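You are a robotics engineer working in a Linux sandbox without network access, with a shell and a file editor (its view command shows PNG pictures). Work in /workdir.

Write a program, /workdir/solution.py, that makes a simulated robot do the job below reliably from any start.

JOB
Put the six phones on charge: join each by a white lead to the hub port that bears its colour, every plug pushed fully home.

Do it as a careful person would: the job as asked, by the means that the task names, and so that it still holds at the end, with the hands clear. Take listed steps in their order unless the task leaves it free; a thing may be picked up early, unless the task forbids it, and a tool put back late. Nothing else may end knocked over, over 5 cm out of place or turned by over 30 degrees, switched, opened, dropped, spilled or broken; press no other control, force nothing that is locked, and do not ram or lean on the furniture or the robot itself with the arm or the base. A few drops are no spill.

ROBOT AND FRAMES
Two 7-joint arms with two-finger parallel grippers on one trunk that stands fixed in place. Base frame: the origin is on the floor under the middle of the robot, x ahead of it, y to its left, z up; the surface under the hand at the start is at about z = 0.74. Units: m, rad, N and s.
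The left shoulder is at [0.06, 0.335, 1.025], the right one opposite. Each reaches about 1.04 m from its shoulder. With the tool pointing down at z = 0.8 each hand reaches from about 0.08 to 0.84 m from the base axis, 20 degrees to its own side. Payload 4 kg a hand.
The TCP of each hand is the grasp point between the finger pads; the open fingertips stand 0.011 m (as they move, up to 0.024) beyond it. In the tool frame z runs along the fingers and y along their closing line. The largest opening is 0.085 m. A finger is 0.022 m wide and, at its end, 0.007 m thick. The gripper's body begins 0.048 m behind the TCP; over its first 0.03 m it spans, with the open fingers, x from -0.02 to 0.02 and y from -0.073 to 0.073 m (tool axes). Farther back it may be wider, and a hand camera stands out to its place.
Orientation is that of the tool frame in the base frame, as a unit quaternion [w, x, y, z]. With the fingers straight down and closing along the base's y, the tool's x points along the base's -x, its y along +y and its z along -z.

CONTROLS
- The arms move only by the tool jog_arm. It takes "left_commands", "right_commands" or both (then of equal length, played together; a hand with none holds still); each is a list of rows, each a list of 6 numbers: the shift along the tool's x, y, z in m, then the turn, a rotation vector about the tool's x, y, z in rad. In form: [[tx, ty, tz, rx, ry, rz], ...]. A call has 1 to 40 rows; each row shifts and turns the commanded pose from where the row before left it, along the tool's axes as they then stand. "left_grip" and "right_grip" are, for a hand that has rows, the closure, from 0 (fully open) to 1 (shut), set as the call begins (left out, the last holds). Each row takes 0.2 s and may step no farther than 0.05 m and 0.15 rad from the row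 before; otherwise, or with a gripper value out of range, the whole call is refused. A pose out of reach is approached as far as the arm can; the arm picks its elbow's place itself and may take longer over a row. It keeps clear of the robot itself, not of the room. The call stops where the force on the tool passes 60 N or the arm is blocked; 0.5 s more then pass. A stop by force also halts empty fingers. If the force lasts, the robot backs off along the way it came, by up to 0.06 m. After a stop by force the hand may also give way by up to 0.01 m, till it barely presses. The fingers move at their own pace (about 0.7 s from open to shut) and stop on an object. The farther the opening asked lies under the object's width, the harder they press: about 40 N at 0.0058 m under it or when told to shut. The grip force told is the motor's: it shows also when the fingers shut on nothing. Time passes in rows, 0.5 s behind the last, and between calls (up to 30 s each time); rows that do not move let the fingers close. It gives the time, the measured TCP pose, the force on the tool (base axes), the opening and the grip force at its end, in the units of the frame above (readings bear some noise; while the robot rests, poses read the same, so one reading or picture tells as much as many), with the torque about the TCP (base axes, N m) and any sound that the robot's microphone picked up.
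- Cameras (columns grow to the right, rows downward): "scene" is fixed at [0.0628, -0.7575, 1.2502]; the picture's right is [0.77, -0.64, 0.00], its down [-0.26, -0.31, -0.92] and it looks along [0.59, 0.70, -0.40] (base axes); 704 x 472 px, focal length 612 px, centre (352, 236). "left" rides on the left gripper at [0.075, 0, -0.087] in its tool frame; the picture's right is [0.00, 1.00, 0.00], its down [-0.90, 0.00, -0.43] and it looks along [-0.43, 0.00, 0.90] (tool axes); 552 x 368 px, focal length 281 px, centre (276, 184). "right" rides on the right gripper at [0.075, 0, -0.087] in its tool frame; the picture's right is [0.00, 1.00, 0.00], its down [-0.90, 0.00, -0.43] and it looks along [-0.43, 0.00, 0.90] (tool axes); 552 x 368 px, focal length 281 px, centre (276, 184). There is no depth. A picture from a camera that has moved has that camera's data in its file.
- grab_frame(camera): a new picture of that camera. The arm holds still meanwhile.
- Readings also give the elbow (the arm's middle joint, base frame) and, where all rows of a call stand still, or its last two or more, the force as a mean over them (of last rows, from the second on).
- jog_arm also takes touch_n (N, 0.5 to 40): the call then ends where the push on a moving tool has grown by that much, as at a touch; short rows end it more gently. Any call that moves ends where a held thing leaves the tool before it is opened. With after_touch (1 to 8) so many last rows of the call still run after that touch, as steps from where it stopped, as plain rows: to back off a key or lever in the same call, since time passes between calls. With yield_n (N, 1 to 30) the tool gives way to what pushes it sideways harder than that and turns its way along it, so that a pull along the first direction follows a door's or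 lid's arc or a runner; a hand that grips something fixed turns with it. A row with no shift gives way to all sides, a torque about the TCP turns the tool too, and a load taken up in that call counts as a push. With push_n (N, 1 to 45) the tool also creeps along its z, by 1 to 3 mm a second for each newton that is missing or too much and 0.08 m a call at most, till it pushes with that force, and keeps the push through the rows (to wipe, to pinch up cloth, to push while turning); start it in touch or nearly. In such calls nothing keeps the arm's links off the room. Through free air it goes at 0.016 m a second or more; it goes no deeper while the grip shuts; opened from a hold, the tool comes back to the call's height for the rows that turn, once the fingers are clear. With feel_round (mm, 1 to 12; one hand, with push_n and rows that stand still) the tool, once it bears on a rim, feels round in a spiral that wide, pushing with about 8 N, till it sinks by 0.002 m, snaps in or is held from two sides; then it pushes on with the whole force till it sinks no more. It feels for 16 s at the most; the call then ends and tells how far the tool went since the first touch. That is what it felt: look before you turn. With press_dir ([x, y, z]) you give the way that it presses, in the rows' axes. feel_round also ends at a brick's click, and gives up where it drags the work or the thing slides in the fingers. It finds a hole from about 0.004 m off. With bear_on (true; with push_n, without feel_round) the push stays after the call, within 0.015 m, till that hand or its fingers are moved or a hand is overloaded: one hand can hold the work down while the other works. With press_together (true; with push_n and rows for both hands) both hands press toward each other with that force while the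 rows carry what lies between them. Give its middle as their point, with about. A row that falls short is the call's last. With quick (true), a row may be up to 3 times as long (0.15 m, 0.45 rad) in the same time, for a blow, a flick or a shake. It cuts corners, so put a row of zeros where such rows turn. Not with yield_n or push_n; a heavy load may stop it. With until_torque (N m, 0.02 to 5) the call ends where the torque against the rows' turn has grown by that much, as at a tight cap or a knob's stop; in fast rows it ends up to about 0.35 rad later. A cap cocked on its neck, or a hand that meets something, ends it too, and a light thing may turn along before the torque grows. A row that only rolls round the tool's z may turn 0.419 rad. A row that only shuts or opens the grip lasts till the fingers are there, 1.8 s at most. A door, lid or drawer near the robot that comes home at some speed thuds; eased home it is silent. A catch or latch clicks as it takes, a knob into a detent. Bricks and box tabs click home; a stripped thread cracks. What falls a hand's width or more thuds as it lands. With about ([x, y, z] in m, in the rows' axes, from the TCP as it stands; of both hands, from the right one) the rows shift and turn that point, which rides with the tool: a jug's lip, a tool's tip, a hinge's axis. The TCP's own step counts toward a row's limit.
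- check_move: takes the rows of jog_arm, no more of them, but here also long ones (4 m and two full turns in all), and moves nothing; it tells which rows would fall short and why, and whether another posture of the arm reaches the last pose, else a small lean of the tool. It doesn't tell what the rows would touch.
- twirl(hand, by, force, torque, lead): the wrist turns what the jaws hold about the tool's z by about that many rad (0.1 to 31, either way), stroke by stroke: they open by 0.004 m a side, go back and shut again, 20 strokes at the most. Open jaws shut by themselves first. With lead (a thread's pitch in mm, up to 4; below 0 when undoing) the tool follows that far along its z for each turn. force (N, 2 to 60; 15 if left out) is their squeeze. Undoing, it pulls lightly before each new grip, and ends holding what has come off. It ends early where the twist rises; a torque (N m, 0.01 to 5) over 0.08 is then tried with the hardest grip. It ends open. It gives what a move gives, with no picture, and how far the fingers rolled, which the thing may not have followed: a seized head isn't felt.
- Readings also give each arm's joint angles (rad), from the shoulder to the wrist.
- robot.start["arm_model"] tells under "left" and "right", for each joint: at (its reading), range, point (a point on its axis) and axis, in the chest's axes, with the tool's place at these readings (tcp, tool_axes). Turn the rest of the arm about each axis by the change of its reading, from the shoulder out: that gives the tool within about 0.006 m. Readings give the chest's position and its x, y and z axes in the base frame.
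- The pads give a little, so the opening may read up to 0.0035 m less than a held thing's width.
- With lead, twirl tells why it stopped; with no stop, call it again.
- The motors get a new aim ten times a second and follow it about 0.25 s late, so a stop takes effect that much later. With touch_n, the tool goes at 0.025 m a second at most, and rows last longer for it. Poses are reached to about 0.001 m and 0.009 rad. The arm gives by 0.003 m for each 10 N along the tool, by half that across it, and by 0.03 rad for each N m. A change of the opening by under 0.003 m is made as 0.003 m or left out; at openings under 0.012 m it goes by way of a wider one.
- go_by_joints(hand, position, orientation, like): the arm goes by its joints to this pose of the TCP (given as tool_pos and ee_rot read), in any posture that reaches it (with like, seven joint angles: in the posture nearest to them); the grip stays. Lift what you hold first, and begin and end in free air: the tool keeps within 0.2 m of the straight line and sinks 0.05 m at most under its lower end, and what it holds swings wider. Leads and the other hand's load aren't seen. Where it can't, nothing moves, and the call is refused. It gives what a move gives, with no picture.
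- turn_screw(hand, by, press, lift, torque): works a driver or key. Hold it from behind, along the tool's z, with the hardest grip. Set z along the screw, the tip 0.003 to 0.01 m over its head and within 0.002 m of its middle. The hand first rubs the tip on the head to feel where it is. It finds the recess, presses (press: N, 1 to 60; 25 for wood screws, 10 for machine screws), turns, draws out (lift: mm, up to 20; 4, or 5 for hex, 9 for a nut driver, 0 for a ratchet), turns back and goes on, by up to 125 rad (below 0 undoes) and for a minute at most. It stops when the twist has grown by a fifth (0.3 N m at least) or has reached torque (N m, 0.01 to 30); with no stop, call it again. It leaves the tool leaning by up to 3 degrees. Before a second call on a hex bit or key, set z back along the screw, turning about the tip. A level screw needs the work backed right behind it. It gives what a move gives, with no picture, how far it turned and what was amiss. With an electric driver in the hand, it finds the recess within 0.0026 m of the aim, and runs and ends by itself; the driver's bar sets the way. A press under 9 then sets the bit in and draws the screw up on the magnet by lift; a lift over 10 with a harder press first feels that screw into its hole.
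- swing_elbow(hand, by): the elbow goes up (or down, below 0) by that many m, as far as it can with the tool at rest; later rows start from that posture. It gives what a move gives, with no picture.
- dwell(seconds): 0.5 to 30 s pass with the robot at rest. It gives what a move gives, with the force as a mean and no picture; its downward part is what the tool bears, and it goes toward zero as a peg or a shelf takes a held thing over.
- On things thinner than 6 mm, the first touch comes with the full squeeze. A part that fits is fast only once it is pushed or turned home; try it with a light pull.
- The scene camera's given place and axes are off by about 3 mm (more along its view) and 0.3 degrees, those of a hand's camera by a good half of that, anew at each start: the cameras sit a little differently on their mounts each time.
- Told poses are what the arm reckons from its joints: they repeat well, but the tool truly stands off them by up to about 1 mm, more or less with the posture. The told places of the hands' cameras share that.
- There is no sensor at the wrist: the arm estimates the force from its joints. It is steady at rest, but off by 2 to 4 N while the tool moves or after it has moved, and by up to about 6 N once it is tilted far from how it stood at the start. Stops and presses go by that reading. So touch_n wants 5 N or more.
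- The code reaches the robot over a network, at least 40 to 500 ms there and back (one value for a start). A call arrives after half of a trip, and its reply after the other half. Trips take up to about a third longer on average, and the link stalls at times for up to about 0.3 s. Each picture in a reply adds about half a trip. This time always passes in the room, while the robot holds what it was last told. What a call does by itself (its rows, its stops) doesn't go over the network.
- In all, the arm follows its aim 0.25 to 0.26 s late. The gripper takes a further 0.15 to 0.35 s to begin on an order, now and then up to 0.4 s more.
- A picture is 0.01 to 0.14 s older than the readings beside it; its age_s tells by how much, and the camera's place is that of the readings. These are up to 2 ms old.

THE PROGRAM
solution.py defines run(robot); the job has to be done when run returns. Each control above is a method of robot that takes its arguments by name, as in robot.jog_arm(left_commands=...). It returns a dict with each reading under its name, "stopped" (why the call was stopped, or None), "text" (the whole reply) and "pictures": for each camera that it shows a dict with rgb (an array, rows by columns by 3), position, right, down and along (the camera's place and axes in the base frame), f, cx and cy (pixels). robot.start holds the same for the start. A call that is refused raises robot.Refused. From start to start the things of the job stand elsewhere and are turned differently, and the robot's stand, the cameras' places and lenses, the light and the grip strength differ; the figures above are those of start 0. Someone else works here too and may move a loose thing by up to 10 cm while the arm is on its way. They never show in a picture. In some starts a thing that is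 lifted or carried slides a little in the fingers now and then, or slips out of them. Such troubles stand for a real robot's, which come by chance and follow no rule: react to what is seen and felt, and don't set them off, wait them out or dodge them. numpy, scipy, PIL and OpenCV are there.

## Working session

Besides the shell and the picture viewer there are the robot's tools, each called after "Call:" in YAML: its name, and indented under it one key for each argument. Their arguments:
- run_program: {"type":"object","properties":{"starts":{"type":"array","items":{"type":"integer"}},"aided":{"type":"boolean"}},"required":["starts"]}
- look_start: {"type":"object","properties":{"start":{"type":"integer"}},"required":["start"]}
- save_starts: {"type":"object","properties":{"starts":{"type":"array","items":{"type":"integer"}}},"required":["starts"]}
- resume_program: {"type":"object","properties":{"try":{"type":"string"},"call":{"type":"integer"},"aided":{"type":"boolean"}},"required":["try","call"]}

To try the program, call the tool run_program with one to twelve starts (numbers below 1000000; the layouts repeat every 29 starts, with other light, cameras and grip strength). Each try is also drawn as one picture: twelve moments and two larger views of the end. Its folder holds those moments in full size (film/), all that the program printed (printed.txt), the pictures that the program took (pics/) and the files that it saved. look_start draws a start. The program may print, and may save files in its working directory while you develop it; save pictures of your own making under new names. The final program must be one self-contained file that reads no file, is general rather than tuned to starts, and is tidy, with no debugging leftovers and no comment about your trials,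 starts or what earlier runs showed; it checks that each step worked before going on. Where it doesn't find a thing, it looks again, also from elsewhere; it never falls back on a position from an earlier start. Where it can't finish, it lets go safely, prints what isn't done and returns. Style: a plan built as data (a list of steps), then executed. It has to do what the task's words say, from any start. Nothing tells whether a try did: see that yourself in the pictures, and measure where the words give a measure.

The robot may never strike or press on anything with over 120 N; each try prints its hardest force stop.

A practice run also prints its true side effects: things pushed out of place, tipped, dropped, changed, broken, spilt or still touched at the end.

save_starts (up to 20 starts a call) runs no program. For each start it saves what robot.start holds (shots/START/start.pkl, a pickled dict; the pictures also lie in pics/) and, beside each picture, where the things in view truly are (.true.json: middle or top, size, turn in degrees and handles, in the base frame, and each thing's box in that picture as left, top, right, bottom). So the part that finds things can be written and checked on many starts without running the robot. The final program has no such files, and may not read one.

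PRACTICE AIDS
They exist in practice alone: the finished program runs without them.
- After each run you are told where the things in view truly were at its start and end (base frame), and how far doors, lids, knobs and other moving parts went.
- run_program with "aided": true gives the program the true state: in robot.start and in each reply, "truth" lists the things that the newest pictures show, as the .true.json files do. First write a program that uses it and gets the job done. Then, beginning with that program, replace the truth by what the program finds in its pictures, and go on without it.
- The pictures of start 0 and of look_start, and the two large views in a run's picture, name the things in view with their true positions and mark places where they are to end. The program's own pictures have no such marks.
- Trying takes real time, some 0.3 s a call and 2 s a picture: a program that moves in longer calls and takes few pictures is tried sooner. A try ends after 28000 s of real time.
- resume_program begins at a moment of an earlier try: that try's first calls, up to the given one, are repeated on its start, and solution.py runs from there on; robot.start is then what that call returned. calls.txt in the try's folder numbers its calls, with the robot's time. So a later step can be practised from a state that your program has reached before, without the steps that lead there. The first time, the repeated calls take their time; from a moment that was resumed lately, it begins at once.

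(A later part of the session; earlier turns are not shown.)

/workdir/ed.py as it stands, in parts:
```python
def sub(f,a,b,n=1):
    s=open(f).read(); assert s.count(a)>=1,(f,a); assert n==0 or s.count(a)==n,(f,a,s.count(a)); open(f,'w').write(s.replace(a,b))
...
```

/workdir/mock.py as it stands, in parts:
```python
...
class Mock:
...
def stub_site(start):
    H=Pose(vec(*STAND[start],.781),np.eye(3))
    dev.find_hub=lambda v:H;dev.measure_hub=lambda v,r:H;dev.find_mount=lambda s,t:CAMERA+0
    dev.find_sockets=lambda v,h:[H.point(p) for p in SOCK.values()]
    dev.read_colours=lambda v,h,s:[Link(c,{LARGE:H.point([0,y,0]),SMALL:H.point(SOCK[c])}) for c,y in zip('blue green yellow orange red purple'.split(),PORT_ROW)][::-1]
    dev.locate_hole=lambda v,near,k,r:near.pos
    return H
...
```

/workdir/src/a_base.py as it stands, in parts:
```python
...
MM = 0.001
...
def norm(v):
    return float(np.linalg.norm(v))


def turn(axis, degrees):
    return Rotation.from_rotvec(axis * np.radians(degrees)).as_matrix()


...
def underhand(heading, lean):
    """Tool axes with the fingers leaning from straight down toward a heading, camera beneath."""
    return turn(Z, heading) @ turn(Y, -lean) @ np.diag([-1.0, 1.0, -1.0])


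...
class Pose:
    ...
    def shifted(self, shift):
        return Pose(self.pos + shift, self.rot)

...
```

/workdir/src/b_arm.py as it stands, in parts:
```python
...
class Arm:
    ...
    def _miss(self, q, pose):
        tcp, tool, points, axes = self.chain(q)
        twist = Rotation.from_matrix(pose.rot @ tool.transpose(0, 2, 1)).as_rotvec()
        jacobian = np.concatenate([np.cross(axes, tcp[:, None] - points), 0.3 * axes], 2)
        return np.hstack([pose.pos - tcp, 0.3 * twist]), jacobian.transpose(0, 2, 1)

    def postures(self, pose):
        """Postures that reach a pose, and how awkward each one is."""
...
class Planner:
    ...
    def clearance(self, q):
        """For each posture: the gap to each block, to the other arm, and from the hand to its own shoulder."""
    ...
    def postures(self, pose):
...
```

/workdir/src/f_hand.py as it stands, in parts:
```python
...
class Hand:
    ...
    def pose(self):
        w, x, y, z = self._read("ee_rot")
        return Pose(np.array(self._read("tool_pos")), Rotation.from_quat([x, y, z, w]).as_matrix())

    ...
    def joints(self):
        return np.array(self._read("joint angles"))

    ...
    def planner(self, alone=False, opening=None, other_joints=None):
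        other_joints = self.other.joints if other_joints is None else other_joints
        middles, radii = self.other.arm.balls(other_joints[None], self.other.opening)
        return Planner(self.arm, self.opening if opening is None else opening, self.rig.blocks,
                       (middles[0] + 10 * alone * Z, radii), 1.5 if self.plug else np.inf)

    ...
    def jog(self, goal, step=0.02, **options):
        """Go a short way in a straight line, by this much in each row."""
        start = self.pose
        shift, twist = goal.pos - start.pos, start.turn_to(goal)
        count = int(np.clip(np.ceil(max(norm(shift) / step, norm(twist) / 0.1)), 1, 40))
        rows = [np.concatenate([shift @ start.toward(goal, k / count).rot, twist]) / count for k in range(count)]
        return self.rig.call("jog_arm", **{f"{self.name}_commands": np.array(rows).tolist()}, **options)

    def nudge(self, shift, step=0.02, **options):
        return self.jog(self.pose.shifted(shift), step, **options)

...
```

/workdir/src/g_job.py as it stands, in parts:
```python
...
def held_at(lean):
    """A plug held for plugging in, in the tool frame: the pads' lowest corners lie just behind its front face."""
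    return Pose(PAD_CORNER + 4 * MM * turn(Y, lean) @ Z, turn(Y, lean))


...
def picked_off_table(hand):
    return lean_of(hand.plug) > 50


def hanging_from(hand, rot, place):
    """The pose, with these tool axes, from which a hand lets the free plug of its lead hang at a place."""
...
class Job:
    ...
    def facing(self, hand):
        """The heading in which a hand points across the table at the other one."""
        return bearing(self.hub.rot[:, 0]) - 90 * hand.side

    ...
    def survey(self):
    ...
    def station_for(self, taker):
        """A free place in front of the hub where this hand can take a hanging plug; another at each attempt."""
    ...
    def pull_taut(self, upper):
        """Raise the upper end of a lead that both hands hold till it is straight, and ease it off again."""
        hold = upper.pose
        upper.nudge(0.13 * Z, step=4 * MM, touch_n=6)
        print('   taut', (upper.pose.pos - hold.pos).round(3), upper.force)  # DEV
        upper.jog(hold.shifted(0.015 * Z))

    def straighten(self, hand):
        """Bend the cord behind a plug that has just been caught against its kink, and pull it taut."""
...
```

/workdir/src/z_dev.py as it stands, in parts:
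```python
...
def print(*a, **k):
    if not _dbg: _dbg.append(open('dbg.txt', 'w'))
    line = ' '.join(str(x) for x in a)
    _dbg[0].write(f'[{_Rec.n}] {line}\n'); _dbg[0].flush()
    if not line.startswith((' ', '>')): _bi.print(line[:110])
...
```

```bash
cd /workdir && cat src/f_hand.py src/h_plan.py
```

```text
# ---------------------------------------------------------------- hands

LEAD_LENGTH = 0.47
LEAD_SPAN = 0.38        # the farthest that its two plugs are taken apart


class Rig:
    """The robot with its latest readings, its two hands and what they have to keep clear of."""

    def __init__(self, robot):
        self.robot, self.reading = robot, dict(robot.start)
        self.blocks = [TRUNK, Block(BASE, (0.28, -1, 0), (2, 1, TABLE_ABOUT + 0.21), 0.03)]
        self.left, self.right = Hand(self, "left", 1, LARGE), Hand(self, "right", -1, SMALL)
        self.left.other, self.right.other = self.right, self.left
        self.hands = self.left, self.right
        self.sounds = []

    def call(self, control, **arguments):
        try:
            reply = getattr(self.robot, control)(**arguments)
        except self.robot.Refused as refusal:
            raise NoWay(f"{control} was refused: {refusal}") from None
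        self.reading.update(reply)
        if reply.get("heard"):
            self.sounds.append(str(reply["heard"]))
            print('   heard', reply["heard"], control, self.reading['t'])  # DEV
        for hand in self.hands:
            if hand.plug and hand.opening < hand.held_width - 2.5 * MM:
                hand.plug, hand.slipped = None, True
                raise Slipped(f"the plug slipped out of the {hand.name} hand")
        return reply

    def go_together(self, goals, span=LEAD_SPAN):
        """Take both hands to their goals by turns, never farther apart than the lead between them allows."""
        queue, order = [], itertools.count()

        def offer(places, moves):
            rest = {hand: norm(places[hand][0].pos - goal.pos) + 0.05 * (places[hand][0] is not goal)
                    for hand, goal in goals.items()}
            for hand, goal in goals.items():
                stops = [places[hand][0].toward(goal, share).shifted(dodge) for share in (0.7, 0.4, 0)
                         for dodge in (0 * Z, 0.08 * Z, 0.08 * hand.side * Y)]
                for stop in [goal] + stops if rest[hand] else []:
                    to_go = norm(stop.pos - goal.pos) + 0.05 * (stop is not goal)
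                    if stop is goal or norm(stop.pos - places[hand][0].pos) > 0.03:
                        cost = to_go + rest[hand.other] + 0.06 * len(moves)
                        heapq.heappush(queue, (cost, next(order), places, moves, hand, stop))

        offer({hand: (hand.pose, hand.joints) for hand in self.hands}, [])
        for _ in range(200):
            if not queue:
                break
            _, _, places, moves, hand, stop = heapq.heappop(queue)
            other, other_joints = places[hand.other]
            try:
                legs = hand.planner(other_joints=other_joints).route(*places[hand], stop, 0.06, (other.pos, span))
            except NoWay:
                continue
            places, moves = {**places, hand: legs[-1]}, moves + [(hand, legs)]
            if all(places[hand][0] is goal for hand, goal in goals.items()):
                for hand, legs in moves:
                    hand.follow(legs)
                return
            offer(places, moves)
        raise NoWay("the hands are in each other's way")

    def wait(self, seconds):
        self.call("dwell", seconds=seconds)


class Hand:
    """One arm with its gripper and its camera. Each hand deals with one kind of plug."""

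    def __init__(self, rig, name, side, kind):
        self.rig, self.name, self.side, self.kind = rig, name, side, kind
        self.arm = Arm(rig.reading["arm_model"][name], np.array(rig.reading["chest position"]))
        self.other = None
        self.mount = CAMERA
        self.plug = None        # the pose, in the tool frame, of the plug that it holds
        self.held_width = 0     # of that plug between the fingers
        self.doubtful = False   # whether that pose may be wrong
        self.slipped = False    # whether the fingers have shut as a plug left them
        self.most_lean = None   # of the fingers from a plug, if the arm is to reach the next socket with it

    def _read(self, what):
        return self.rig.reading[f"{self.name}_{what}"]

    @property
    def pose(self):
        w, x, y, z = self._read("ee_rot")
        return Pose(np.array(self._read("tool_pos")), Rotation.from_quat([x, y, z, w]).as_matrix())

    @property
    def joints(self):
        return np.array(self._read("joint angles"))

    @property
    def opening(self):
        return self._read("width")

    @property
    def force(self):
        return np.array(self._read("ft_force"))

    @property
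    def tip(self):
        """Where the tip of the held plug is."""
        return (self.pose * self.plug).point(self.kind.tip[2] * Z)

    def planner(self, alone=False, opening=None, other_joints=None):
        other_joints = self.other.joints if other_joints is None else other_joints
        middles, radii = self.other.arm.balls(other_joints[None], self.other.opening)
        return Planner(self.arm, self.opening if opening is None else opening, self.rig.blocks,
                       (middles[0] + 10 * alone * Z, radii), 1.5 if self.plug else np.inf)

    def go(self, goal, stray=0.15, tether=None, then=None):
        """Go through free air."""
        self.follow(self.planner().route(self.pose, self.joints, goal, stray, tether, then))

    def follow(self, legs):
        """Go through these poses in these postures. The robot carries a thing only where the tool turns evenly."""
        for pose, joints in legs:
            parts = self.arm.even_parts(self.joints, joints) if self.plug else joints[None]
            stops = [Pose(*stop) for stop in zip(*self.arm.chain(parts)[:2])]
            try:
                for stop, like in zip(stops[:-1] + [pose], parts):
                    self._travel(stop, like)
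            except NoWay:
                self.arm.refused.append(joints)
                raise

    def _travel(self, pose, joints):
        start, (x, y, z, w) = self.pose, Rotation.from_matrix(pose.rot).as_quat().tolist()
        reply = self.rig.call("go_by_joints", hand=self.name, position=pose.pos.tolist(),
                              orientation=[w, x, y, z], like=joints.tolist())
        if np.abs(self.joints - joints).max() > 0.4: print('   OFF', self.name, (self.joints - joints).round(2))  # DEV
        if norm(self.pose.pos - pose.pos) > 0.01 or np.abs(self.joints - joints).max() > 0.8:
            if norm(self.force) > 10:
                self.jog(self.pose.toward(start, min(1, 0.08 / (norm(start.pos - self.pose.pos) + MM))))
            raise Setback(f"the {self.name} arm did not get where it was sent: {reply['stopped']}")

    def ranked(self, poses, alone=False):
        """These poses, those that the arm reaches best first; each has to be a little better than those before it."""
        planner = self.planner(alone)
        efforts = [planner.effort(pose) + 0.15 * k for k, pose in enumerate(poses)]
        return [poses[k] for k in np.argsort(efforts, kind="stable")]

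    def go_first(self, poses, **options):
        """Go to the first of these poses to which there is a way."""
        for pose in poses:
            with contextlib.suppress(NoWay):
                return self.go(pose, **options)
        raise NoWay(f"the {self.name} arm has no safe way to {np.round(poses[0].pos, 3)}")

    def go_any(self, poses, **options):
        """Go to the best of these poses to which there is a way."""
        self.go_first(self.ranked(poses), **options)

    def go_by_way_of(self, stops, goal, stray, tether, then):
        """Go to the goal by way of the best of these poses from which there is a way on."""
        planner = self.planner()
        for stop in self.ranked(stops):
            with contextlib.suppress(NoWay):
                legs = planner.route(self.pose, self.joints, stop, stray, tether, then)
                return self.follow(legs + planner.route(*legs[-1], goal, stray, tether, then))
        raise NoWay(f"the {self.name} arm has no safe way to {np.round(goal.pos, 3)}")

    def jog(self, goal, step=0.02, **options):
        """Go a short way in a straight line, by this much in each row."""
        start = self.pose
        shift, twist = goal.pos - start.pos, start.turn_to(goal)
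        count = int(np.clip(np.ceil(max(norm(shift) / step, norm(twist) / 0.1)), 1, 40))
        rows = [np.concatenate([shift @ start.toward(goal, k / count).rot, twist]) / count for k in range(count)]
        return self.rig.call("jog_arm", **{f"{self.name}_commands": np.array(rows).tolist()}, **options)

    def nudge(self, shift, step=0.02, **options):
        return self.jog(self.pose.shifted(shift), step, **options)

    def settle(self, goal):
        """Go a short way, and make up for what the arm falls short."""
        for _ in range(5):
            self.jog(goal, step=3 * MM)
            if norm((self.pose.pos - goal.pos)[:2]) < 0.3 * MM:
                break

    def bear_down(self, force):
        """Press straight down with this force till the hand is moved again."""
        self.rig.call("jog_arm", **{f"{self.name}_commands": np.zeros((12, 6)).tolist()},
                      push_n=force, press_dir=(-Z @ self.pose.rot).tolist(), bear_on=True)

    def open_to(self, opening):
        closure = float(np.clip(1 - opening / FULL_OPENING, 0, 1))
        return self.nudge(np.zeros(3), **{f"{self.name}_grip": closure})

    def grip(self, plug, kind):
        """Shut the fingers on a plug at this pose, which they draw into their middle; tell whether they hold it."""
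        held = self.pose.inverse() * plug
        middle, way = middle_of(held, kind) * (1, 0, 1), unit(held.rot[:, 2] * (1, 0, 1))
        self.open_to(0)
        self.held_width, self.doubtful = self.opening, False
        if abs(self.opening - kind.body[1]) < 1.5 * MM:
            self.plug = Pose(middle + kind.body[2] / 2 * way, np.column_stack([np.cross(Y, way), Y, way]))
        return self.plug is not None

    def release(self, opening):
        self.plug, self.slipped = None, False
        self.open_to(opening)

    def let_hang(self, opening=0.05):
        self.release(opening)
        self.jog(self.pose.backed(0.06).shifted(0.03 * Z))

    def look(self):
        """Take a picture. Fully open fingers show in it where the camera truly sits."""
        shot = self.rig.call("grab_frame", camera=self.name)["pictures"][self.name]
        if self.mount is CAMERA and self.opening > FULL_OPENING - MM:
            self.mount = find_mount(shot, self.pose)
        return View(shot, self.pose.point(self.mount))

    def look_down(self, eye, lean=20):
        rots = [(back, overhand(-self.side * heading, lean + 140 * back))
                for back in (0, 0.06, 0.12) for heading in (0, 20, -20, 40, -40)]
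        self.go_any([Pose(eye - back * X - rot @ self.mount, rot) for back, rot in rots])
        return self.look()


# ---------------------------------------------------------------- the plan

MOST_ATTEMPTS = 10


@dataclass
class Step:
    name: str
    done: object    # tells whether the step's aim holds
    do: object
    attempts: int = 0


def steps_for(job, number):
    """The steps that join one port to the phone of its colour."""
    left, right = job.rig.hands

    def plugged():
        return job.links[number].plugged

    def both_in():
        return plugged() == {SMALL, LARGE}

    def ready_for_hub():
        return plugged() == {SMALL} and job.well_held(left)

    steps = [
        ("turn to it", lambda: both_in() or job.link is job.links[number], lambda: job.turn_to(job.links[number])),
        ("take back a lead that is left half done", lambda: len(plugged()) != 1 or ready_for_hub(), job.unplug),
        ("pick a lead up", lambda: plugged() or left.plug or right.plug, job.pick_up),
        ("take its other plug", lambda: plugged() or (left.plug and right.plug), job.hand_over),
        ("hold both plugs tip first", lambda: plugged() or all(map(job.well_held, job.rig.hands)), job.grip_anew),
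        ("plug it into the phone", plugged, job.plug_phone),
        ("plug it into the hub", both_in, job.plug_hub),
    ]
    return [Step(f"port {number + 1}: {name}", done, do) for name, done, do in steps]


def make_plan(job):
    hands = job.rig.hands
    return [
        Step("find the hub and the phones", lambda: job.links, job.survey),
        Step("free the cord after a slip", lambda: not any(hand.slipped for hand in hands), job.free_cord),
        Step("see which plug was heard to come out",
             lambda: job.pops_checked == job.pops_heard() or any(hand.plug for hand in hands),
             job.look_for_empty_sockets),
        *(step for number in range(len(PORT_ROW)) for step in steps_for(job, number)),
        Step("draw the hands back", job.hands_clear, job.draw_back),
    ]


def execute(job, plan):
    """Do the first step whose aim doesn't hold, till all hold. Give the step that could not be done, if any."""
    while True:
        step = next((step for step in plan if not step.done()), None)
        if step is None or step.attempts == MOST_ATTEMPTS:
            return step
        job.attempt = step.attempts
        step.attempts += 1
        print('>', step.name, job.rig.reading['t']); _snap(job)  # DEV
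        try:
            step.do()
        except Setback as setback:
            print(f"{step.name}: {setback}")
        else:
            for hand in job.rig.hands:
                hand.arm.refused.clear()


def run(robot):
    job = Job(robot)
    job = _resumed(job)  # DEV
    failed = execute(job, make_plan(job))
    if failed is None:
        print("All six phones are on charge.")
        print(job.rig.reading['t'])  # DEV
        return
    if job.links:
        job.let_go()
    missing = [link.colour for link in job.links if len(link.plugged) < 2] if job.links else HUES
    print(f"Not done: {failed.name}. Phones that are not on charge: {', '.join(missing) or 'none'}.")
```

```bash
cd /workdir && cat src/a_base.py src/z_dev.py; cat exp7.py; cat build.py
```

```text
"""Join six phones to the hub ports of their colours with six white leads.

For each phone a lead is lifted off the table by one plug, so that the other plug hangs straight
down. The second hand takes that plug, the first hand lets go and takes its own plug again as it
hangs. Both plugs then point down in the same known grip, and are pushed home one after the other.
"""
import contextlib
import functools
import heapq
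import itertools
from dataclasses import dataclass, field, replace

import cv2
import numpy as np
from scipy.optimize import least_squares, linear_sum_assignment
from scipy.spatial.transform import Rotation, Slerp

MM = 0.001
X, Y, Z = np.eye(3)


class Setback(Exception):
    """A step did not work out."""


class NoWay(Setback):
    """The arm has no safe way to a pose."""


class Slipped(Setback):
    """A plug has left the fingers."""


# ---------------------------------------------------------------- geometry

def vec(*values):
    return np.array(values, float)


def unit(v):
    return v / np.linalg.norm(v, axis=-1, keepdims=True)


def norm(v):
    return float(np.linalg.norm(v))


def turn(axis, degrees):
    return Rotation.from_rotvec(axis * np.radians(degrees)).as_matrix()


def wrap(angle, period=360.0):
    return (angle + period / 2) % period - period / 2


def bearing(v):
    return float(np.degrees(np.arctan2(v[1], v[0])))


def along(heading):
    return turn(Z, heading) @ X


def underhand(heading, lean):
    """Tool axes with the fingers leaning from straight down toward a heading, camera beneath."""
    return turn(Z, heading) @ turn(Y, -lean) @ np.diag([-1.0, 1.0, -1.0])


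def overhand(heading, lean):
    """The same with the camera on top."""
    return underhand(heading, lean) @ turn(Z, 180)


@dataclass
class Pose:
    pos: np.ndarray
    rot: np.ndarray

    def point(self, local):
        return self.pos + np.asarray(local) @ self.rot.T

    def local(self, point):
        return (np.asarray(point) - self.pos) @ self.rot

    def __mul__(self, inner):
        return Pose(self.point(inner.pos), self.rot @ inner.rot)

    def inverse(self):
        return Pose(-self.pos @ self.rot, self.rot.T)

    def shifted(self, shift):
        return Pose(self.pos + shift, self.rot)

    def backed(self, distance):
        return self.shifted(-distance * self.rot[:, 2])

    def turned(self, rot, about):
        return Pose(about + rot @ (self.pos - about), rot @ self.rot)

    def turn_to(self, other):
        return Rotation.from_matrix(self.rot.T @ other.rot).as_rotvec()

    def toward(self, other, share):
        part = Rotation.from_rotvec(share * self.turn_to(other)).as_matrix()
        return Pose(self.pos + share * (other.pos - self.pos), self.rot @ part)




# ---- development shim
import pickle as _pk, time as _tm, traceback as _tb, builtins as _bi, sys as _sys
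_dbg = []
def print(*a, **k):
    if not _dbg: _dbg.append(open('dbg.txt', 'w'))
    line = ' '.join(str(x) for x in a)
    _dbg[0].write(f'[{_Rec.n}] {line}\n'); _dbg[0].flush()
    if not line.startswith((' ', '>')): _bi.print(line[:110])
class _Rec:
    n = 0
    def __init__(s, r):
        s._r = r; s.start = r.start; s.Refused = r.Refused; s.f = open('log.pkl', 'wb'); _pk.dump(('start', {}, r.start), s.f)
        s.truth = r.start.get('truth')
    def __getattr__(s, name):
        def f(**k):
            _Rec.n += 1
            try: rep = getattr(s._r, name)(**k)
            except s._r.Refused as e:
                _pk.dump((name, k, str(e)), s.f); s.f.flush(); print('   REFUSED', name, str(e)[:150]); raise
            d = dict(rep)
            if name != 'grab_frame': d.pop('pictures', None); d.pop('truth', None)
            else: d['pictures'] = {c: dict(p, rgb=cv2.imencode('.png', p['rgb'])[1]) for c, p in d['pictures'].items()}
            _pk.dump((name, k, d), s.f); s.f.flush()
            if rep.get('truth') is not None: s.truth = rep['truth']
            if rep.get('stopped') and 'touch_n' not in k: print('   STOPPED', name, rep['stopped'][:150])
            return rep
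        return f
def _true(self, kind, near, r=.1):
    T=[x for x in (self.rig.robot.truth or []) if x['name'].startswith(kind.name) and x['centre'][2]>.755 and norm(np.array(x['centre'])-near)<r]
    return min(T,key=lambda x:norm(np.array(x['centre'])-near)) if T else None
def _report(self, what, plug, kind, share, hand=None):
    c=plug.point([0,0,-.011]);x=_true(self,kind,c,.03);o=''
    if x: o=f"err {((c-x['centre'])*1e3).round(1)} yaw {wrap(bearing(plug.rot[:,1])-x['yaw'],180):.0f} tilt {np.degrees(np.arccos(-plug.rot[2,2])):.0f}/{x.get('tilt')}"
    if hand: p=hand.pose.inverse()*plug;o+=f" moved {((p.pos-hand.plug.pos)*1e3).round(1)} grip {(p.local(PAD_CORNER)*1e3).round(1)} lean {lean_of(p):.0f}"
    print('   ',what,round(share,2),o)
Job.report=_report
_sight=Job.sight_hanging
def _sh(self,taker,station):
    p,views=_sight(self,taker,station)
    if p is None:
        x=_true(self,taker.kind,station)
        print('   unseen',round(hanging_plug.share,2),x and (((np.array(x['centre'])-.011*Z-station)*1e3).round(),x['yaw'],x.get('tilt')));return p,views
    d=p.rot.T@-Z;print('   hang',taker.name,((p.pos-station)*1e3).round(),'ypr',np.round([wrap(bearing(p.rot[:,1])-90-self.facing(taker)),pitch_of(p),np.degrees(np.arcsin(d[1]))]))
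    self.report('far',p,taker.kind,hanging_plug.share)
    return p,views
Job.sight_hanging=_sh
_run = run
def run(robot):
    np.set_printoptions(precision=4, suppress=True, linewidth=170)
    try: _run(_Rec(robot))
    except Exception: print('ERROR', _tb.format_exc()); _tb.print_exc(file=_sys.stdout)
def _restore(robot, run, call):
    f = open(f'/workdir/runs/{run}/log.pkl', 'rb'); st = {}
    for i in range(call + 1):
        r = _pk.load(f)[2]
        if not isinstance(r, str): st.update(r)
    st.update(robot.start); robot.start = st
def _pp(p): return None if p is None else (p.pos, p.rot)
def _snap(job):
    if not job.links: return
    d = dict(hub=_pp(job.hub), holes={(l.colour, k.name): p for l in job.links for k, p in l.holes.items()}, plugged=[(l.colour, k.name) for l in job.links for k in l.plugged], tried=job.tried,
             bare=[(h.name, s) for h, s in job.bare], hands=[(h.mount, _pp(h.plug)) for h in job.rig.hands])
    with open('state.pkl', 'ab') as f: _pk.dump((_Rec.n, d), f)
def _resume(robot, run, call):
    _restore(robot, run, call); f = open(f'/workdir/runs/{run}/state.pkl', 'rb'); job = Job(robot); K = dict(large=LARGE, small=SMALL)
    while f.peek(1):
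        n, x = _pk.load(f)
        if n <= call: d = x
    job.hub = Pose(*d['hub']); job.table = job.hub.shifted(-HUB_HEIGHT * Z); job.tried = d['tried']
    job.bare = {(getattr(job.rig, h), s) for h, s in d['bare']}
    job.links = [Link(c, {K[k]: d['holes'][c, k] for k in K}, {K[k] for k in K if (c, k) in d['plugged']}) for c in sorted(HUES, key=lambda c: -d['holes'][c, 'large'][1])]
    job.map_obstacles()
    for h, (m, p) in zip(job.rig.hands, d['hands']): h.mount, h.plug, h.held_width = m, p and Pose(*p), h.opening
    return job
def _resumed(job):
    return _setup(job.rig.robot) if '_setup' in globals() else job
_drops = {'orange', 'yellow'}
_plug_hub = Job.plug_hub
def _ph(self):
    if self.link.colour in _drops:
        _drops.discard(self.link.colour); self.rig.left.release(0.04); self.rig.wait(2)
        raise Setback('dropped on purpose')
    _plug_hub(self)
Job.plug_hub = _ph
_make_plan = make_plan
def make_plan(job): return [s for s in _make_plan(job) if not s.name.startswith(('port 5', 'port 6'))]
_pull = Job.pull_out
def _po(self, hand, plug, kind, grip):
    print('   before pull', self.rig.left.force, self.rig.right.force); self.rig.call('grab_frame', camera='scene')
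    try: _pull(self, hand, plug, kind, grip)
    finally: print('   after pull', self.rig.left.force, self.rig.right.force, hand.opening); self.rig.call('grab_frame', camera='scene'); hand.look()
Job.pull_out = _po
_loc = locate_hole
def locate_hole(views, near, kind, reach):
    if len(views) == 3 and reach == .005:
        c = []
        for v in views: spot_hole(v, near, kind, reach); c.append(round(spot_hole.c, 2))
        print('   empty?', kind.name, near.pos.round(3), c)
    return _loc(views, near, kind, reach)
def _setup(robot): return _resume(robot, '026_start15', 414)
import sys,glob
# build.py [final | exp.py]
parts=[f for f in sorted(glob.glob('src/[a-y]_*.py'))]
a=sys.argv[1] if len(sys.argv)>1 else ''
s=''.join(open(f).read() for f in parts)
if a.endswith('.py'): s+=open(a).read()
if a=='final': s=''.join(l for l in s.splitlines(True) if not l.rstrip().endswith('# DEV'))
if a!='final': s+=open('src/z_dev.py').read()
open('solution.py','w').write(s.rstrip()+'\n')
compile(s,'solution.py','exec'); print(len(s.split('\n')),'lines')
```

```bash
cd /workdir && cat src/b_arm.py
```

```text
# ---------------------------------------------------------------- arms

WRIST = 0.3095          # from the middle of the wrist to the TCP
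FULL_OPENING = 0.085
CAMERA = vec(0.075, 0, -0.087)
FINGER_END = 0.024      # how far the nearly shut fingers stand beyond the TCP
PAD_HALF = 0.011


def zyz_angles(rot):
    """Both sets of z-y-z angles of a stack of rotations."""
    a = np.arctan2(rot[:, 1, 2], rot[:, 0, 2])
    b = np.arccos(np.clip(rot[:, 2, 2], -1, 1))
    c = np.arctan2(rot[:, 2, 1], -rot[:, 2, 0])
    return np.stack([a, b, c], 1), np.stack([a + np.pi, -b, c + np.pi], 1)


class Arm:
    """Kinematics and rough shape of one arm; all methods work on stacks of postures."""

    SWIVELS = np.radians(np.arange(-72, 73, 12))
    # Balls that cover the wrist and the gripper: x, y, z in the tool frame, and radius.
    HAND = np.array([
        [0, 0, -0.265, 0.046], [0, 0, -0.215, 0.046], [0, 0, -0.17, 0.046], [0, 0, -0.125, 0.042],
        [0.055, 0.025, -0.165, 0.025], [0.055, -0.025, -0.165, 0.025], [0.08, 0, -0.1, 0.022],
        [-0.048, 0, -0.11, 0.02], [0, 0.025, -0.085, 0.036], [0, -0.025, -0.085, 0.036],
        [0, 0.046, -0.052, 0.021], [0, -0.046, -0.052, 0.021]])

    def __init__(self, model, chest):
        self.low, self.high = np.array(model["range"]).T
        self.points = np.array(model["point"]) + chest
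        self.axes = unit(np.array(model["axis"]))
        self.tcp = np.array(model["tcp"]) + chest
        self.tool = Rotation.from_matrix(np.array(model["tool_axes"]).T).as_matrix()
        upright = self.chain(-np.array([model["at"]]))
        self.tcp, self.tool, self.points, self.axes = (part[0] for part in upright)
        self.shoulder = self.points[1]
        self.upper = self.points[3, 2] - self.points[1, 2]
        self.fore = self.points[5, 2] - self.points[3, 2]
        self.refused = []   # postures to which the robot would not go lately

    def chain(self, q):
        """TCP, tool axes, joint points and joint axes."""
        rot, shift = np.tile(np.eye(3), (len(q), 1, 1)), np.zeros((len(q), 3))
        points, axes = [], []
        for point, axis, angle in zip(self.points, self.axes, q.T):
            points.append(rot @ point + shift)
            axes.append(rot @ axis)
            k = np.cross(np.eye(3), axis)
            angle = angle[:, None, None]
            rot = rot @ (np.eye(3) + np.sin(angle) * k + (1 - np.cos(angle)) * (k @ k))
            shift = points[-1] - rot @ point
        return rot @ self.tcp + shift, rot @ self.tool, np.stack(points, 1), np.stack(axes, 1)

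    def _miss(self, q, pose):
        tcp, tool, points, axes = self.chain(q)
        twist = Rotation.from_matrix(pose.rot @ tool.transpose(0, 2, 1)).as_rotvec()
        jacobian = np.concatenate([np.cross(axes, tcp[:, None] - points), 0.3 * axes], 2)
        return np.hstack([pose.pos - tcp, 0.3 * twist]), jacobian.transpose(0, 2, 1)

    def postures(self, pose):
        """Postures that reach a pose, and how awkward each one is."""
        reach = pose.backed(WRIST).pos - self.shoulder
        span, out = norm(reach), unit(reach)
        if not 0.24 < span < self.upper + self.fore - 0.004:
            return np.zeros((0, 7)), np.zeros(0)
        mid = (self.upper ** 2 - self.fore ** 2 + span ** 2) / (2 * span)
        up = unit(Z - out * out[2])
        circle = np.outer(np.cos(self.SWIVELS), up) + np.outer(np.sin(self.SWIVELS), np.cross(up, out))
        elbow = mid * out + np.sqrt(self.upper ** 2 - mid ** 2) * circle
        upper, fore = unit(elbow), unit(reach - elbow)
        hinge = unit(np.cross(upper, fore))
        at_shoulder = np.stack([np.cross(hinge, upper), hinge, upper], 2)
        at_elbow = np.stack([np.cross(hinge, fore), hinge, fore], 2)
        at_wrist = at_elbow.transpose(0, 2, 1) @ pose.rot @ self.tool.T
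        bend = np.arccos((upper * fore).sum(1))[:, None]
        q = np.vstack([np.hstack([a, bend, b])
                       for a in zyz_angles(at_shoulder) for b in zyz_angles(at_wrist)])
        q = wrap(q * np.sign(self.axes.sum(1)), 2 * np.pi)
        for _ in range(5):
            miss, jac = self._miss(q, pose)
            pull = np.linalg.solve(jac @ jac.transpose(0, 2, 1) + 1e-4 * np.eye(6), miss[..., None])
            q = q + np.clip((jac.transpose(0, 2, 1) @ pull)[..., 0], -0.2, 0.2)
        miss, jac = self._miss(q, pose)
        room = np.minimum(q - self.low, self.high - q)
        agility = np.linalg.svd(jac, compute_uv=False)[:, -1]
        cost = (12 * (np.maximum(0, 0.45 - room) ** 2).sum(1) + 1.2 * np.tile(self.SWIVELS, 4) ** 2
                + 20 * np.maximum(0, 0.08 - agility) + 0.05 * (q[:, [2, 4]] ** 2).sum(1) + 0.3 * (q[:, 5] < 0))
        good = (np.linalg.norm(miss, axis=1) < 0.5 * MM) & (room.min(1) > 0.04)
        return q[good], cost[good]

    def even_parts(self, q0, q1):
        """Postures on the way from one to another, so close together that the tool turns evenly between them."""
        for count in itertools.count(1):
            q = np.linspace(q0, q1, 4 * count + 1)
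            tool = Rotation.from_matrix(self.chain(q)[1])
            even = Slerp(np.arange(0, len(q), 4), tool[::4])(np.arange(len(q)))
            if (even.inv() * tool).magnitude().max() < np.radians(1.7):
                return q[4::4]

    def balls(self, q, opening):
        """Middles and radii of balls that cover the arm."""
        tcp, tool, points, _ = self.chain(q)
        side = opening / 2
        end = FINGER_END - 0.013 * (opening / FULL_OPENING) ** 3
        fingers = [[x, sign * (side + out), end + z, radius] for sign in (1, -1) for x, out, z, radius in (
            (0, 0.014, -0.048, 0.016), (0, 0.007, -0.025, 0.012),
            (0.006, 0.003, -0.005, 0.005), (-0.006, 0.003, -0.005, 0.005))]
        hand = np.vstack([self.HAND, fingers])
        links = [points[:, a] + share * (points[:, b] - points[:, a])
                 for a, b in ((1, 3), (3, 5)) for share in (0.25, 0.5, 0.75, 1)]
        middles = np.concatenate([np.stack(links, 1), tcp[:, None] + hand[:, :3] @ tool.transpose(0, 2, 1)], 1)
        return middles, np.concatenate([np.full(len(links), 0.052), hand[:, 3]])


@dataclass
class Block:
    """A box to keep clear of: its corners in a frame, the gap wanted, and the least gap."""
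    frame: Pose
    low: tuple
    high: tuple
    gap: float
    least: float = -2 * MM

    def distance(self, points):
        local = self.frame.local(points)
        outside = np.maximum(self.low - local, local - self.high)
        return np.linalg.norm(np.maximum(outside, 0), axis=-1) + np.minimum(outside.max(-1), 0)


BASE = Pose(np.zeros(3), np.eye(3))
ARM_GAP, LEAST_ARM_GAP = 0.03, 4 * MM
TRUNK = Block(BASE, (-0.09, -0.04, 0), (-0.02, 0.04, 1.8), 0.04, LEAST_ARM_GAP)


class Planner:
    """Finds chains of postures between which an arm can go by its joints without touching anything."""

    # Ways that are tried: the number of legs, how far the hand rises midway, and how far the fingers are raised.
    BENDS = ((1, 0, 0), (2, 0, 0), (3, 0, 0), (2, 0.08, 0), (3, 0, 25), (4, 0, 45), (4, 0.06, 0), (6, 0, 0),
             (6, 0, 25), (6, 0, 50), (6, -0.08, 30), (4, 0.16, 0))

    def __init__(self, arm, opening, blocks, other_balls, sway):
        self.arm, self.opening, self.blocks, self.other = arm, opening, blocks, other_balls
        self.sway = sway    # by how much more than needed the tool may turn on its way
        self.gaps = np.array([block.gap for block in blocks] + 2 * [ARM_GAP])
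        self.least = np.array([block.least for block in blocks] + 2 * [LEAST_ARM_GAP])

    def clearance(self, q):
        """For each posture: the gap to each block, to the other arm, and from the hand to its own shoulder."""
        middles, radii = self.arm.balls(q, self.opening)
        gaps = [(block.distance(middles) - radii).min(1) for block in self.blocks]
        column = self.arm.shoulder - np.outer([0, 0.08, 0.16, 0.24], Z)
        for first, (others, sizes) in ((0, self.other), (7, (column, np.full(4, 0.055)))):
            apart = np.linalg.norm(middles[:, first:, None] - others, axis=-1)
            gaps.append((apart - radii[first:, None] - sizes).min((1, 2)))
        return np.stack(gaps, 1)

    def postures(self, pose):
        q, cost = self.arm.postures(pose)
        if not len(q):
            return q, cost
        gaps = self.clearance(q)
        cost = cost + 25 * np.maximum(0, self.gaps - gaps).sum(1)
        free = (gaps > self.least).all(1)
        for refused in self.arm.refused:
            free &= np.abs(q - refused).max(1) > 0.15
        return q[free], cost[free]

    def effort(self, *poses):
        """How awkward it is to reach all these poses; infinite where one is out of reach."""
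        return sum(self.postures(pose)[1].min(initial=np.inf) for pose in poses)

    def _passes(self, q0, q1, stray, tether):
        q = np.linspace(q0, q1, int(np.abs(q1 - q0).max() / 0.06) + 3)
        tcp, tool = self.arm.chain(q)[:2]
        line = tcp[-1] - tcp[0]
        share = np.clip((tcp - tcp[0]) @ line / (line @ line + 1e-9), 0, 1)
        if np.linalg.norm(tcp - tcp[0] - np.outer(share, line), axis=1).max() > stray:
            return False
        if tcp[:, 2].min() < min(tcp[0, 2], tcp[-1, 2]) - 0.04:
            return False
        turned = [np.arccos(np.clip(((tool * end).sum((1, 2)) - 1) / 2, -1, 1)) for end in (tool[0], tool[-1])]
        free_to_spin = tether is None and tool[:, 2, 2].max() < -0.8
        if (turned[0] + turned[1] - turned[0][-1]).max() > self.sway and not free_to_spin:
            return False
        if tether is not None:
            stretch = np.linalg.norm(tcp - tether[0], axis=1)
            if stretch.max() > max(tether[1], stretch[0] + 0.01):
                return False
        gaps = self.clearance(q)
        return bool((gaps >= np.minimum(self.gaps, np.minimum(gaps[0], gaps[-1])) - 4 * MM).all())

    def _through(self, q0, layers, passes):
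        """The cheapest chain of postures, one from each layer, whose legs all pass; None if none is found."""
        layers, edges, tested = [(q0[None], 0)] + layers, [], {}
        for (a, _), (b, cost) in zip(layers, layers[1:]):
            change = np.abs(a[:, None] - b)
            edges.append(0.6 * change.max(2) + 0.1 * change.sum(2) + cost * (1 if b is layers[-1][0] else 0.3))
        for _ in range(25 * len(edges)):
            picks, total = cheapest_chain(edges)
            if np.isinf(total):
                break
            for k, edge in enumerate(zip(picks, picks[1:])):
                if (k, edge) not in tested:
                    tested[k, edge] = passes(layers[k][0][edge[0]], layers[k + 1][0][edge[1]])
                if not tested[k, edge]:
                    edges[k][edge] = np.inf
                    break
            else:
                return [q[pick] for (q, _), pick in zip(layers[1:], picks[1:])]
        return None

    def route(self, start, q0, goal, stray, tether, then=None):
        """Poses and postures to go through, the goal last; from there the pose then is to be easy to reach.

        Stray is how far the hand may leave the straight line; tether is a point and how far it may get from it."""
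        if tether is not None and norm(goal.pos - tether[0]) > max(tether[1], norm(start.pos - tether[0])):
            raise NoWay("the lead is too short")
        ends, cost = self.postures(goal)
        later, more = self.arm.postures(then or goal)
        if then and len(later):
            cost = 0.5 * cost + (1.5 * np.abs(ends[:, None] - later).max(2, initial=0) + more).min(1)
        for slack, (legs, rise, lean) in itertools.product((1, 5) if len(ends) else (), self.BENDS):
            poses = []
            for share in np.arange(1, legs) / legs:
                pose, bulge = start.toward(goal, share), np.sin(np.pi * share)
                lifted = turn(unit(np.cross(pose.rot[:, 2], Z) + 1e-9), lean * bulge)
                poses.append(Pose(pose.pos + rise * bulge * Z, lifted @ pose.rot))
            easy = cost < cost.min() + slack
            layers = [self.postures(pose) for pose in poses] + [(ends[easy], cost[easy])]
            if all(len(q) for q, _ in layers):
                chain = self._through(q0, layers, lambda a, b: self._passes(a, b, stray, tether))
                if chain:
                    return list(zip(poses + [goal], chain))
        raise NoWay(f"no safe way to {np.round(goal.pos, 3)}")


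def cheapest_chain(edges):
    """The cheapest way through layers that are joined by these tables of costs."""
    total, parents = np.zeros(1), []
    for table in edges:
        through = total[:, None] + table
        parents.append(through.argmin(0))
        total = through.min(0)
    picks = [int(total.argmin())]
    for parent in reversed(parents):
        picks.append(int(parent[picks[-1]]))
    return picks[::-1], float(total.min())
```

```bash
cd /workdir && cat mock.py t9.py; cat ed.py; grep -n "taut" runs/02[678]*/dbg.txt | head
```

```text
"""kinematic mock: no contact, no pictures"""
from dev import *
import dev,builtins
class Mock:
    class Refused(Exception): pass
    def __init__(s,start,verbose=False):
        d=pickle.load(open(f'/workdir/shots/{start}/start.pkl','rb'));s.start={k:v for k,v in d.items() if k!='pictures'};s.st=dict(s.start);s.v=verbose
        s.arm={h:Arm(d['arm_model'][h],np.array(d['chest position'])) for h in('left','right')};s.t=0;s.n=0;s.minmargin=9
    def set(s,h,q):
        p,R=s.arm[h].chain(q[None])[:2];x,y,z,w=Rotation.from_matrix(R[0]).as_quat()
        s.st.update({h+'_joint angles':q.tolist(),h+'_tool_pos':p[0].tolist(),h+'_ee_rot':[w,x,y,z],'t':round(s.t,1),'stopped':None,'text':''});return dict(s.st)
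    def go_by_joints(s,hand,position,orientation,like):
        q=np.array(like);dq=np.abs(q-s.st[hand+'_joint angles']);s.t+=.9+dq.max()/.35;s.n+=1
        if s.v:
            f=sys._getframe(3)
            while f.f_code.co_name in('go','go_first','carry','look_down','go_together','go_any','_travel','follow'): f=f.f_back
            print(f'{f.f_code.co_name:10s}',hand[0],np.round(position,2),q.round(2),'dq',dq.max().round(2),'J',dq.argmax()+1)
        return s.set(hand,q)
    def jog_arm(s,**k):
        h='left' if 'left_commands' in k else 'right';q=np.array(s.st[h+'_joint angles']);P=toolpose(s.st,h);A=s.arm[h]
        for r in k[h+'_commands'][:7 if getattr(s,'touch',0) and 'touch_n' in k else 99]:
            P=P*Pose(np.array(r[:3]),Rotation.from_rotvec(r[3:]).as_matrix());s.t+=.2
            for _ in range(8):
                m,J=A._miss(q[None],P);q=np.clip(q+J[0].T@np.linalg.solve(J[0]@J[0].T+1e-5*np.eye(6),m[0]),A.low,A.high)
            if norm(m[0])>(.03 if sys._getframe(3).f_code.co_name=='let_hang' else 1e-3): raise Setback(f'jog fell short {h} {P.pos} {q}')
        s.t+=.7;s.st[h+'_ft_force']=[0,0,k.get('push_n',0)]
        if h+'_grip' in k: s.st[h+'_width']=max(.085*(1-k[h+'_grip']),getattr(s,'w',None) or (.016 if h=='left' else .012));s.t+=.6
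        return dict(s.set(h,q),stopped='touch' if 'touch_n' in k else None,heard='pop' if sys._getframe(4).f_code.co_name=='pull_out' else None)
    def dwell(s,seconds): s.t+=seconds;return s.set('left',np.array(s.st['left_joint angles']))
    def grab_frame(s,camera): s.t+=.4;return {'pictures':{camera:dict(rgb=np.zeros((4,4,3),np.uint8),right=X,down=Y,along=Z,f=1,cx=1,cy=1)}}
STAND={0:(.522,-.05),1:(.422,-.05),2:(.472,0),3:(.422,.05),4:(.372,-.05),5:(.372,0),7:(.522,-.15),12:(.372,-.15),18:(.422,-.1),27:(.522,-.1),28:(.372,-.1),21:(.422,0),13:(.522,0)}
SOCK=dict(red=(.078,.088,.1147),yellow=(.078,0,.1147),blue=(.078,-.088,.1147),purple=(.14,.088,.1367),orange=(.14,0,.1367),green=(.14,-.088,.1367))
def stub_site(start):
    H=Pose(vec(*STAND[start],.781),np.eye(3))
    dev.find_hub=lambda v:H;dev.measure_hub=lambda v,r:H;dev.find_mount=lambda s,t:CAMERA+0
    dev.find_sockets=lambda v,h:[H.point(p) for p in SOCK.values()]
    dev.read_colours=lambda v,h,s:[Link(c,{LARGE:H.point([0,y,0]),SMALL:H.point(SOCK[c])}) for c,y in zip('blue green yellow orange red purple'.split(),PORT_ROW)][::-1]
    dev.locate_hole=lambda v,near,k,r:near.pos
    return H
def true_plugs(start):
    out=[]
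    for s in range(start,90,29):
        for f in glob.glob(f'/workdir/shots/{s}/pics/*.true.json'):
            d=json.load(open(f));d=d if isinstance(d,list) else d.get('things',d)
            for x in d:
                if 'plug' in x['name'] and all(norm(np.array(x['centre'])-p.pos)>.005 for p in out):
                    out.append(Sighting(None,LARGE if x['name'][0]=='l' else SMALL,np.array(x['centre']),x['yaw']+90,.9,0))
    return out
from mock import *
import traceback
from multiprocessing import Pool
def retry(j,f):
    for j.attempt in range(4):
        try: f();j.attempt=0;return
        except NoWay as e:
            builtins.print('  retry',f.__name__,e)
            if j.attempt==3: raise
class Blank:
    def flatten(s,sheet,im): return np.zeros(sheet.shape,np.float32)
_wo=Job.ways_out
def ways_out(s,h,p):
    dev.whiteness=lambda v,h:np.zeros(1);dev.darkness=lambda v:0;w=_wo(s,h,replace(p,view=Blank()));s.way=w[0] if w else 0;builtins.print('  drag',s.table.local(p.pos).round(2),w[:1]);return w
Job.ways_out=ways_out
def one(start,verbose,colours):
    H=stub_site(start);r=Mock(start,verbose);j=Job(r);L,R=j.rig.hands
    P=true_plugs(start)
    dev.lying_plugs=lambda v,a,hx,hy,hid:[p for p in P if (np.abs(a.local(p.pos)[:2])<(hx,hy)).all()]
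    dev.hanging_plug=lambda v,near,k:(Pose(near,underhand(j.facing(L if k is LARGE else R),0)),1)
    dev.follow_plug=lambda v,k,last,f:(last,1);dev.refit_hanging=lambda v,k,last:(last,1)
    dev.spot_hole=lambda v,near,k,r:near.pos;dev.spot_hole.c=1
    Job.report=lambda *a:None;Job.push_home=lambda s,h,m:(h.jog(s.tool_for(h,m).shifted(-.007*Z)),True)[1]
    Job.feel_rim=lambda s,h,m:s.tool_for(h,m)
    dev.print=lambda *a,**k:None
    j.survey();dev.whiteness=lambda v,h:None
    for n,colour in enumerate(colours):
        j.turn_to(j.links[n]);side=1 if n<3 else -1;kind=LARGE if n<3 else SMALL
        mine=[p for p in true_plugs(start) if p.kind is kind and side*H.local(p.pos)[1]>0]
        P[:]=[mine[n%3] if n%3<len(mine) else Sighting(None,kind,H.point([.12+.06*(n%3),(.36-.08*(n%3))*side,-.037]),0,.9,0)];j.bare.clear()
        
        for _ in range(2):
            if not (L.plug or R.plug): j.pick_up();j.tried=[];P[0].pos=P[0].pos+getattr(j,'way',0)
            j.way=0
        if n%3==0 and 'lay' in sys.argv:
            h=L if n<3 else R;j.lay_out(h);P[:]=[Sighting(None,kind,H.point([-.05,.3*side,-.037]),180,.9,0)];j.pick_up();j.tried=[]
        j.hand_over()
        if n%3==1 and 'lay' in sys.argv:
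            h=R if n<3 else L;p=h.pose*h.plug;q=p.turned(turn(p.rot[:,1],0),p.pos);h.plug=held_at(55);j.straighten(h);h.let_hang();j.take(h,j.station_for(h))
        if 'slip' in sys.argv:
            j.grip_anew()
            if n%3: j.cross_over({L:Pose(H.point([.05,H.local(j.links[n].holes[SMALL])[1]+.24,.24]),underhand(-60,35)),R:j.tool_for(R,j.links[n].holes[SMALL]).shifted(vec(.02,0,.085))})
            (L,R)[n%2].plug=None;j.hand_over()
            if n==5: j.let_go();break
        if not (j.well_held(L) and j.well_held(R)): retry(j,j.grip_anew)
        retry(j,j.plug_phone)
        if 'un' in sys.argv:
            if n%3==1 and 'hub' in sys.argv: retry(j,j.plug_hub);j.link.plugged={LARGE};j.map_obstacles()
            else: r.w=.0065
            r.touch=1;retry(j,j.unplug);r.w=r.touch=None;retry(j,j.hand_over);(L if R.doubtful else R).plug=None;j.attempt=2;j.hand_over();j.attempt=0;retry(j,j.grip_anew);retry(j,j.plug_phone)
        retry(j,j.plug_hub)
    j.draw_back();assert j.hands_clear()
    return r.t,r.n
def go(s):
    t=time.time()
    try: builtins.print(s,STAND[s],one(s,'v' in sys.argv,'purple red orange yellow green blue'.split()),round(time.time()-t),flush=True)
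    except Setback as e: builtins.print(s,STAND[s],e,[f'{f.name}:{f.lineno}' for f in traceback.extract_tb(e.__traceback__)][2:-1],flush=True)
if __name__=='__main__':
    with Pool(2) as P: P.map(go,[int(a) for a in sys.argv[1:] if a.isdigit()] or list(STAND),1)
def sub(f,a,b,n=1):
    s=open(f).read(); assert s.count(a)>=1,(f,a); assert n==0 or s.count(a)==n,(f,a,s.count(a)); open(f,'w').write(s.replace(a,b))
def cut(f,a,b,new):
    s=open(f).read(); i=s.index(a); j=s.index(b,i+1) if b else len(s); open(f,'w').write(s[:i]+new+s[j:])
G,H,F,E,B='src/g_job.py','src/h_plan.py','src/f_hand.py','src/e_plugs.py','src/b_arm.py'
```

```bash
cd /workdir && export OMP_NUM_THREADS=1 OPENBLAS_NUM_THREADS=1 && python3 build.py && cat > t57.py <<'EOF'
from t9 import *
def reach(h,d):
    A=h.arm;q=h.joints;P=h.pose
    for k in range(1,41):
        G=P.shifted(d*k*.004)
        for _ in range(8):
            m,J=A._miss(q[None],G);q=np.clip(q+J[0].T@np.linalg.solve(J[0]@J[0].T+1e-5*np.eye(6),m[0]),A.low+.03,A.high-.03)
        if norm(m[0])>1e-3: break
    return round(k*.004,3)
def pt(s,u):
    l=u.other;pl=l.planner();g=pl.clearance(l.joints[None])[0]
    builtins.print('taut',u.name,u.pose.pos.round(2),'picked',picked_off_table(u),'up',reach(u,Z),'sep',round(norm((u.pose*u.plug).pos-(l.pose*l.plug).pos),3),'lower gap',g.min().round(3),flush=True)
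Job.pull_taut=pt
sys.argv+=['lay','slip']
with Pool(2) as P: P.map(go,[0,1,4,7],1)
EOF
timeout 550 python3 t57.py
```

```text
2093 lines
taut left [0.42 0.03 1.28] picked True up 0.16 sep 0.45 lower gap 0.045
taut left [0.32 0.16 1.28] picked True up 0.16 sep 0.455 lower gap 0.045
taut right [ 0.42 -0.03  1.28] picked True up 0.16 sep 0.45 lower gap 0.047
taut right [ 0.32 -0.16  1.29] picked True up 0.16 sep 0.455 lower gap 0.045
0 (0.522, -0.05) (np.float64(1785.3317586514052), 554) 31
1 (0.422, -0.05) (np.float64(2054.027820619765), 621) 35
taut left [0.27 0.16 1.28] picked True up 0.16 sep 0.455 lower gap 0.045
taut left [0.42 0.04 1.28] picked True up 0.16 sep 0.455 lower gap 0.045
taut right [ 0.42 -0.03  1.28] picked True up 0.16 sep 0.45 lower gap 0.05
taut right [ 0.27 -0.16  1.29] picked True up 0.16 sep 0.455 lower gap 0.045
7 (0.522, -0.15) (np.float64(1784.8852448450598), 542) 36
4 (0.372, -0.05) (np.float64(2180.4176823866665), 643) 43
```

```bash
cd /workdir && export OMP_NUM_THREADS=1 OPENBLAS_NUM_THREADS=1 && cat > t57.py <<'EOF'
from t9 import *
def reach(A,q,P,d):
    for k in range(1,41):
        G=P.shifted(d*k*.004)
        for _ in range(8):
            m,J=A._miss(q[None],G);q=np.clip(q+J[0].T@np.linalg.solve(J[0]@J[0].T+1e-5*np.eye(6),m[0]),A.low+.03,A.high-.03)
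        if norm(m[0])>1e-3: break
    return round(k*.004,3)
for start in (0,1,4,7):
    H=stub_site(start);r=Mock(start,False);j=Job(r);L,R=j.rig.hands
    dev.print=lambda *a,**k:None
    j.survey()
    for u in (L,R):
        u.plug=held_at(35)
        for j.attempt in range(2):
            st=j.station_for(u.other)
            out=[]
            for lean in (5,20,35):
                P=hanging_from(u,underhand(j.facing(u),lean),st)
                q,c=u.planner(alone=True).postures(P)
                out.append((lean,None) if not len(q) else (lean,round(c.min(),2),reach(u.arm,q[c.argmin()],P,Z)))
            builtins.print(start,u.name,P.pos.round(2),out)
        u.plug=None
EOF
timeout 550 python3 t57.py
```

```text
0 left [0.4  0.02 1.2 ] [(5, np.float64(1.28), 0.024), (20, np.float64(0.15), 0.092), (35, np.float64(0.02), 0.16)]
0 left [0.4  0.14 1.2 ] [(5, np.float64(1.07), 0.036), (20, np.float64(0.38), 0.08), (35, np.float64(0.02), 0.152)]
0 right [ 0.4  -0.07  1.2 ] [(5, np.float64(1.28), 0.024), (20, np.float64(0.14), 0.092), (35, np.float64(0.02), 0.16)]
0 right [ 0.4  -0.19  1.2 ] [(5, np.float64(1.07), 0.036), (20, np.float64(0.38), 0.08), (35, np.float64(0.07), 0.132)]
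1 left [0.3  0.14 1.2 ] [(5, np.float64(0.85), 0.048), (20, np.float64(0.29), 0.084), (35, np.float64(0.02), 0.16)]
1 left [0.3 0.1 1.2] [(5, np.float64(0.78), 0.048), (20, np.float64(0.17), 0.096), (35, np.float64(0.02), 0.16)]
1 right [ 0.3  -0.19  1.2 ] [(5, np.float64(0.85), 0.048), (20, np.float64(0.29), 0.084), (35, np.float64(0.08), 0.148)]
1 right [ 0.3  -0.15  1.2 ] [(5, np.float64(0.78), 0.048), (20, np.float64(0.17), 0.096), (35, np.float64(0.02), 0.16)]
4 left [0.25 0.14 1.2 ] [(5, np.float64(0.9), 0.048), (20, np.float64(0.32), 0.088), (35, np.float64(0.03), 0.16)]
4 left [0.25 0.1  1.2 ] [(5, np.float64(0.78), 0.052), (20, np.float64(0.15), 0.104), (35, np.float64(0.02), 0.16)]
4 right [ 0.25 -0.19  1.2 ] [(5, np.float64(0.9), 0.048), (20, np.float64(0.32), 0.088), (35, np.float64(0.1), 0.144)]
4 right [ 0.25 -0.15  1.2 ] [(5, np.float64(0.78), 0.052), (20, np.float64(0.15), 0.104), (35, np.float64(0.03), 0.156)]
7 left [0.4  0.02 1.2 ] [(5, np.float64(1.29), 0.024), (20, np.float64(0.15), 0.088), (35, np.float64(0.02), 0.16)]
7 left [0.4  0.14 1.2 ] [(5, np.float64(1.08), 0.036), (20, np.float64(0.38), 0.08), (35, np.float64(0.02), 0.152)]
7 right [ 0.4  -0.07  1.2 ] [(5, np.float64(1.29), 0.024), (20, np.float64(0.15), 0.088), (35, np.float64(0.02), 0.16)]
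7 right [ 0.4  -0.19  1.2 ] [(5, np.float64(1.08), 0.036), (20, np.float64(0.38), 0.08), (35, np.float64(0.07), 0.132)]
```

```bash
cd /workdir && export OMP_NUM_THREADS=1 OPENBLAS_NUM_THREADS=1 && python3 - <<'EOF'
from ed import *
sub(G,'''        """Raise the upper end of a lead that both hands hold till it is straight, and ease it off again."""
        hold = upper.pose
        upper.nudge(0.13 * Z, step=4 * MM, touch_n=6)
''','''        """Raise the upper end of a lead that both hands hold till it is straight, and ease it off again.

        Fingers that point straight down have to lean more to reach so high."""
        hold = upper.pose
        top = Pose(hold.pos + 0.13 * Z, hold.rot @ turn(Y, 0 if picked_off_table(upper) else -28))
        upper.jog(top, step=4 * MM, touch_n=6)
''')
EOF
python3 build.py && (timeout 570 python3 t9.py 0 1 2 3 4 7 lay slip; timeout 200 python3 t9.py 0 4 un hub)
```

```text
2096 lines
0 (0.522, -0.05) (np.float64(1803.4765059199683), 554) 32
1 (0.422, -0.05) (np.float64(2072.1730995159633), 621) 37
2 (0.472, 0) (np.float64(1960.4102957096834), 605) 32
3 (0.422, 0.05) (np.float64(2098.799481909933), 637) 39
4 (0.372, -0.05) (np.float64(2198.5485861527122), 643) 42
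7 (0.522, -0.15) (np.float64(1803.0364044489088), 542) 35
0 (0.522, -0.05) (np.float64(2624.6585502026405), 759) 41
4 (0.372, -0.05) (np.float64(3058.859281402653), 863) 52
```

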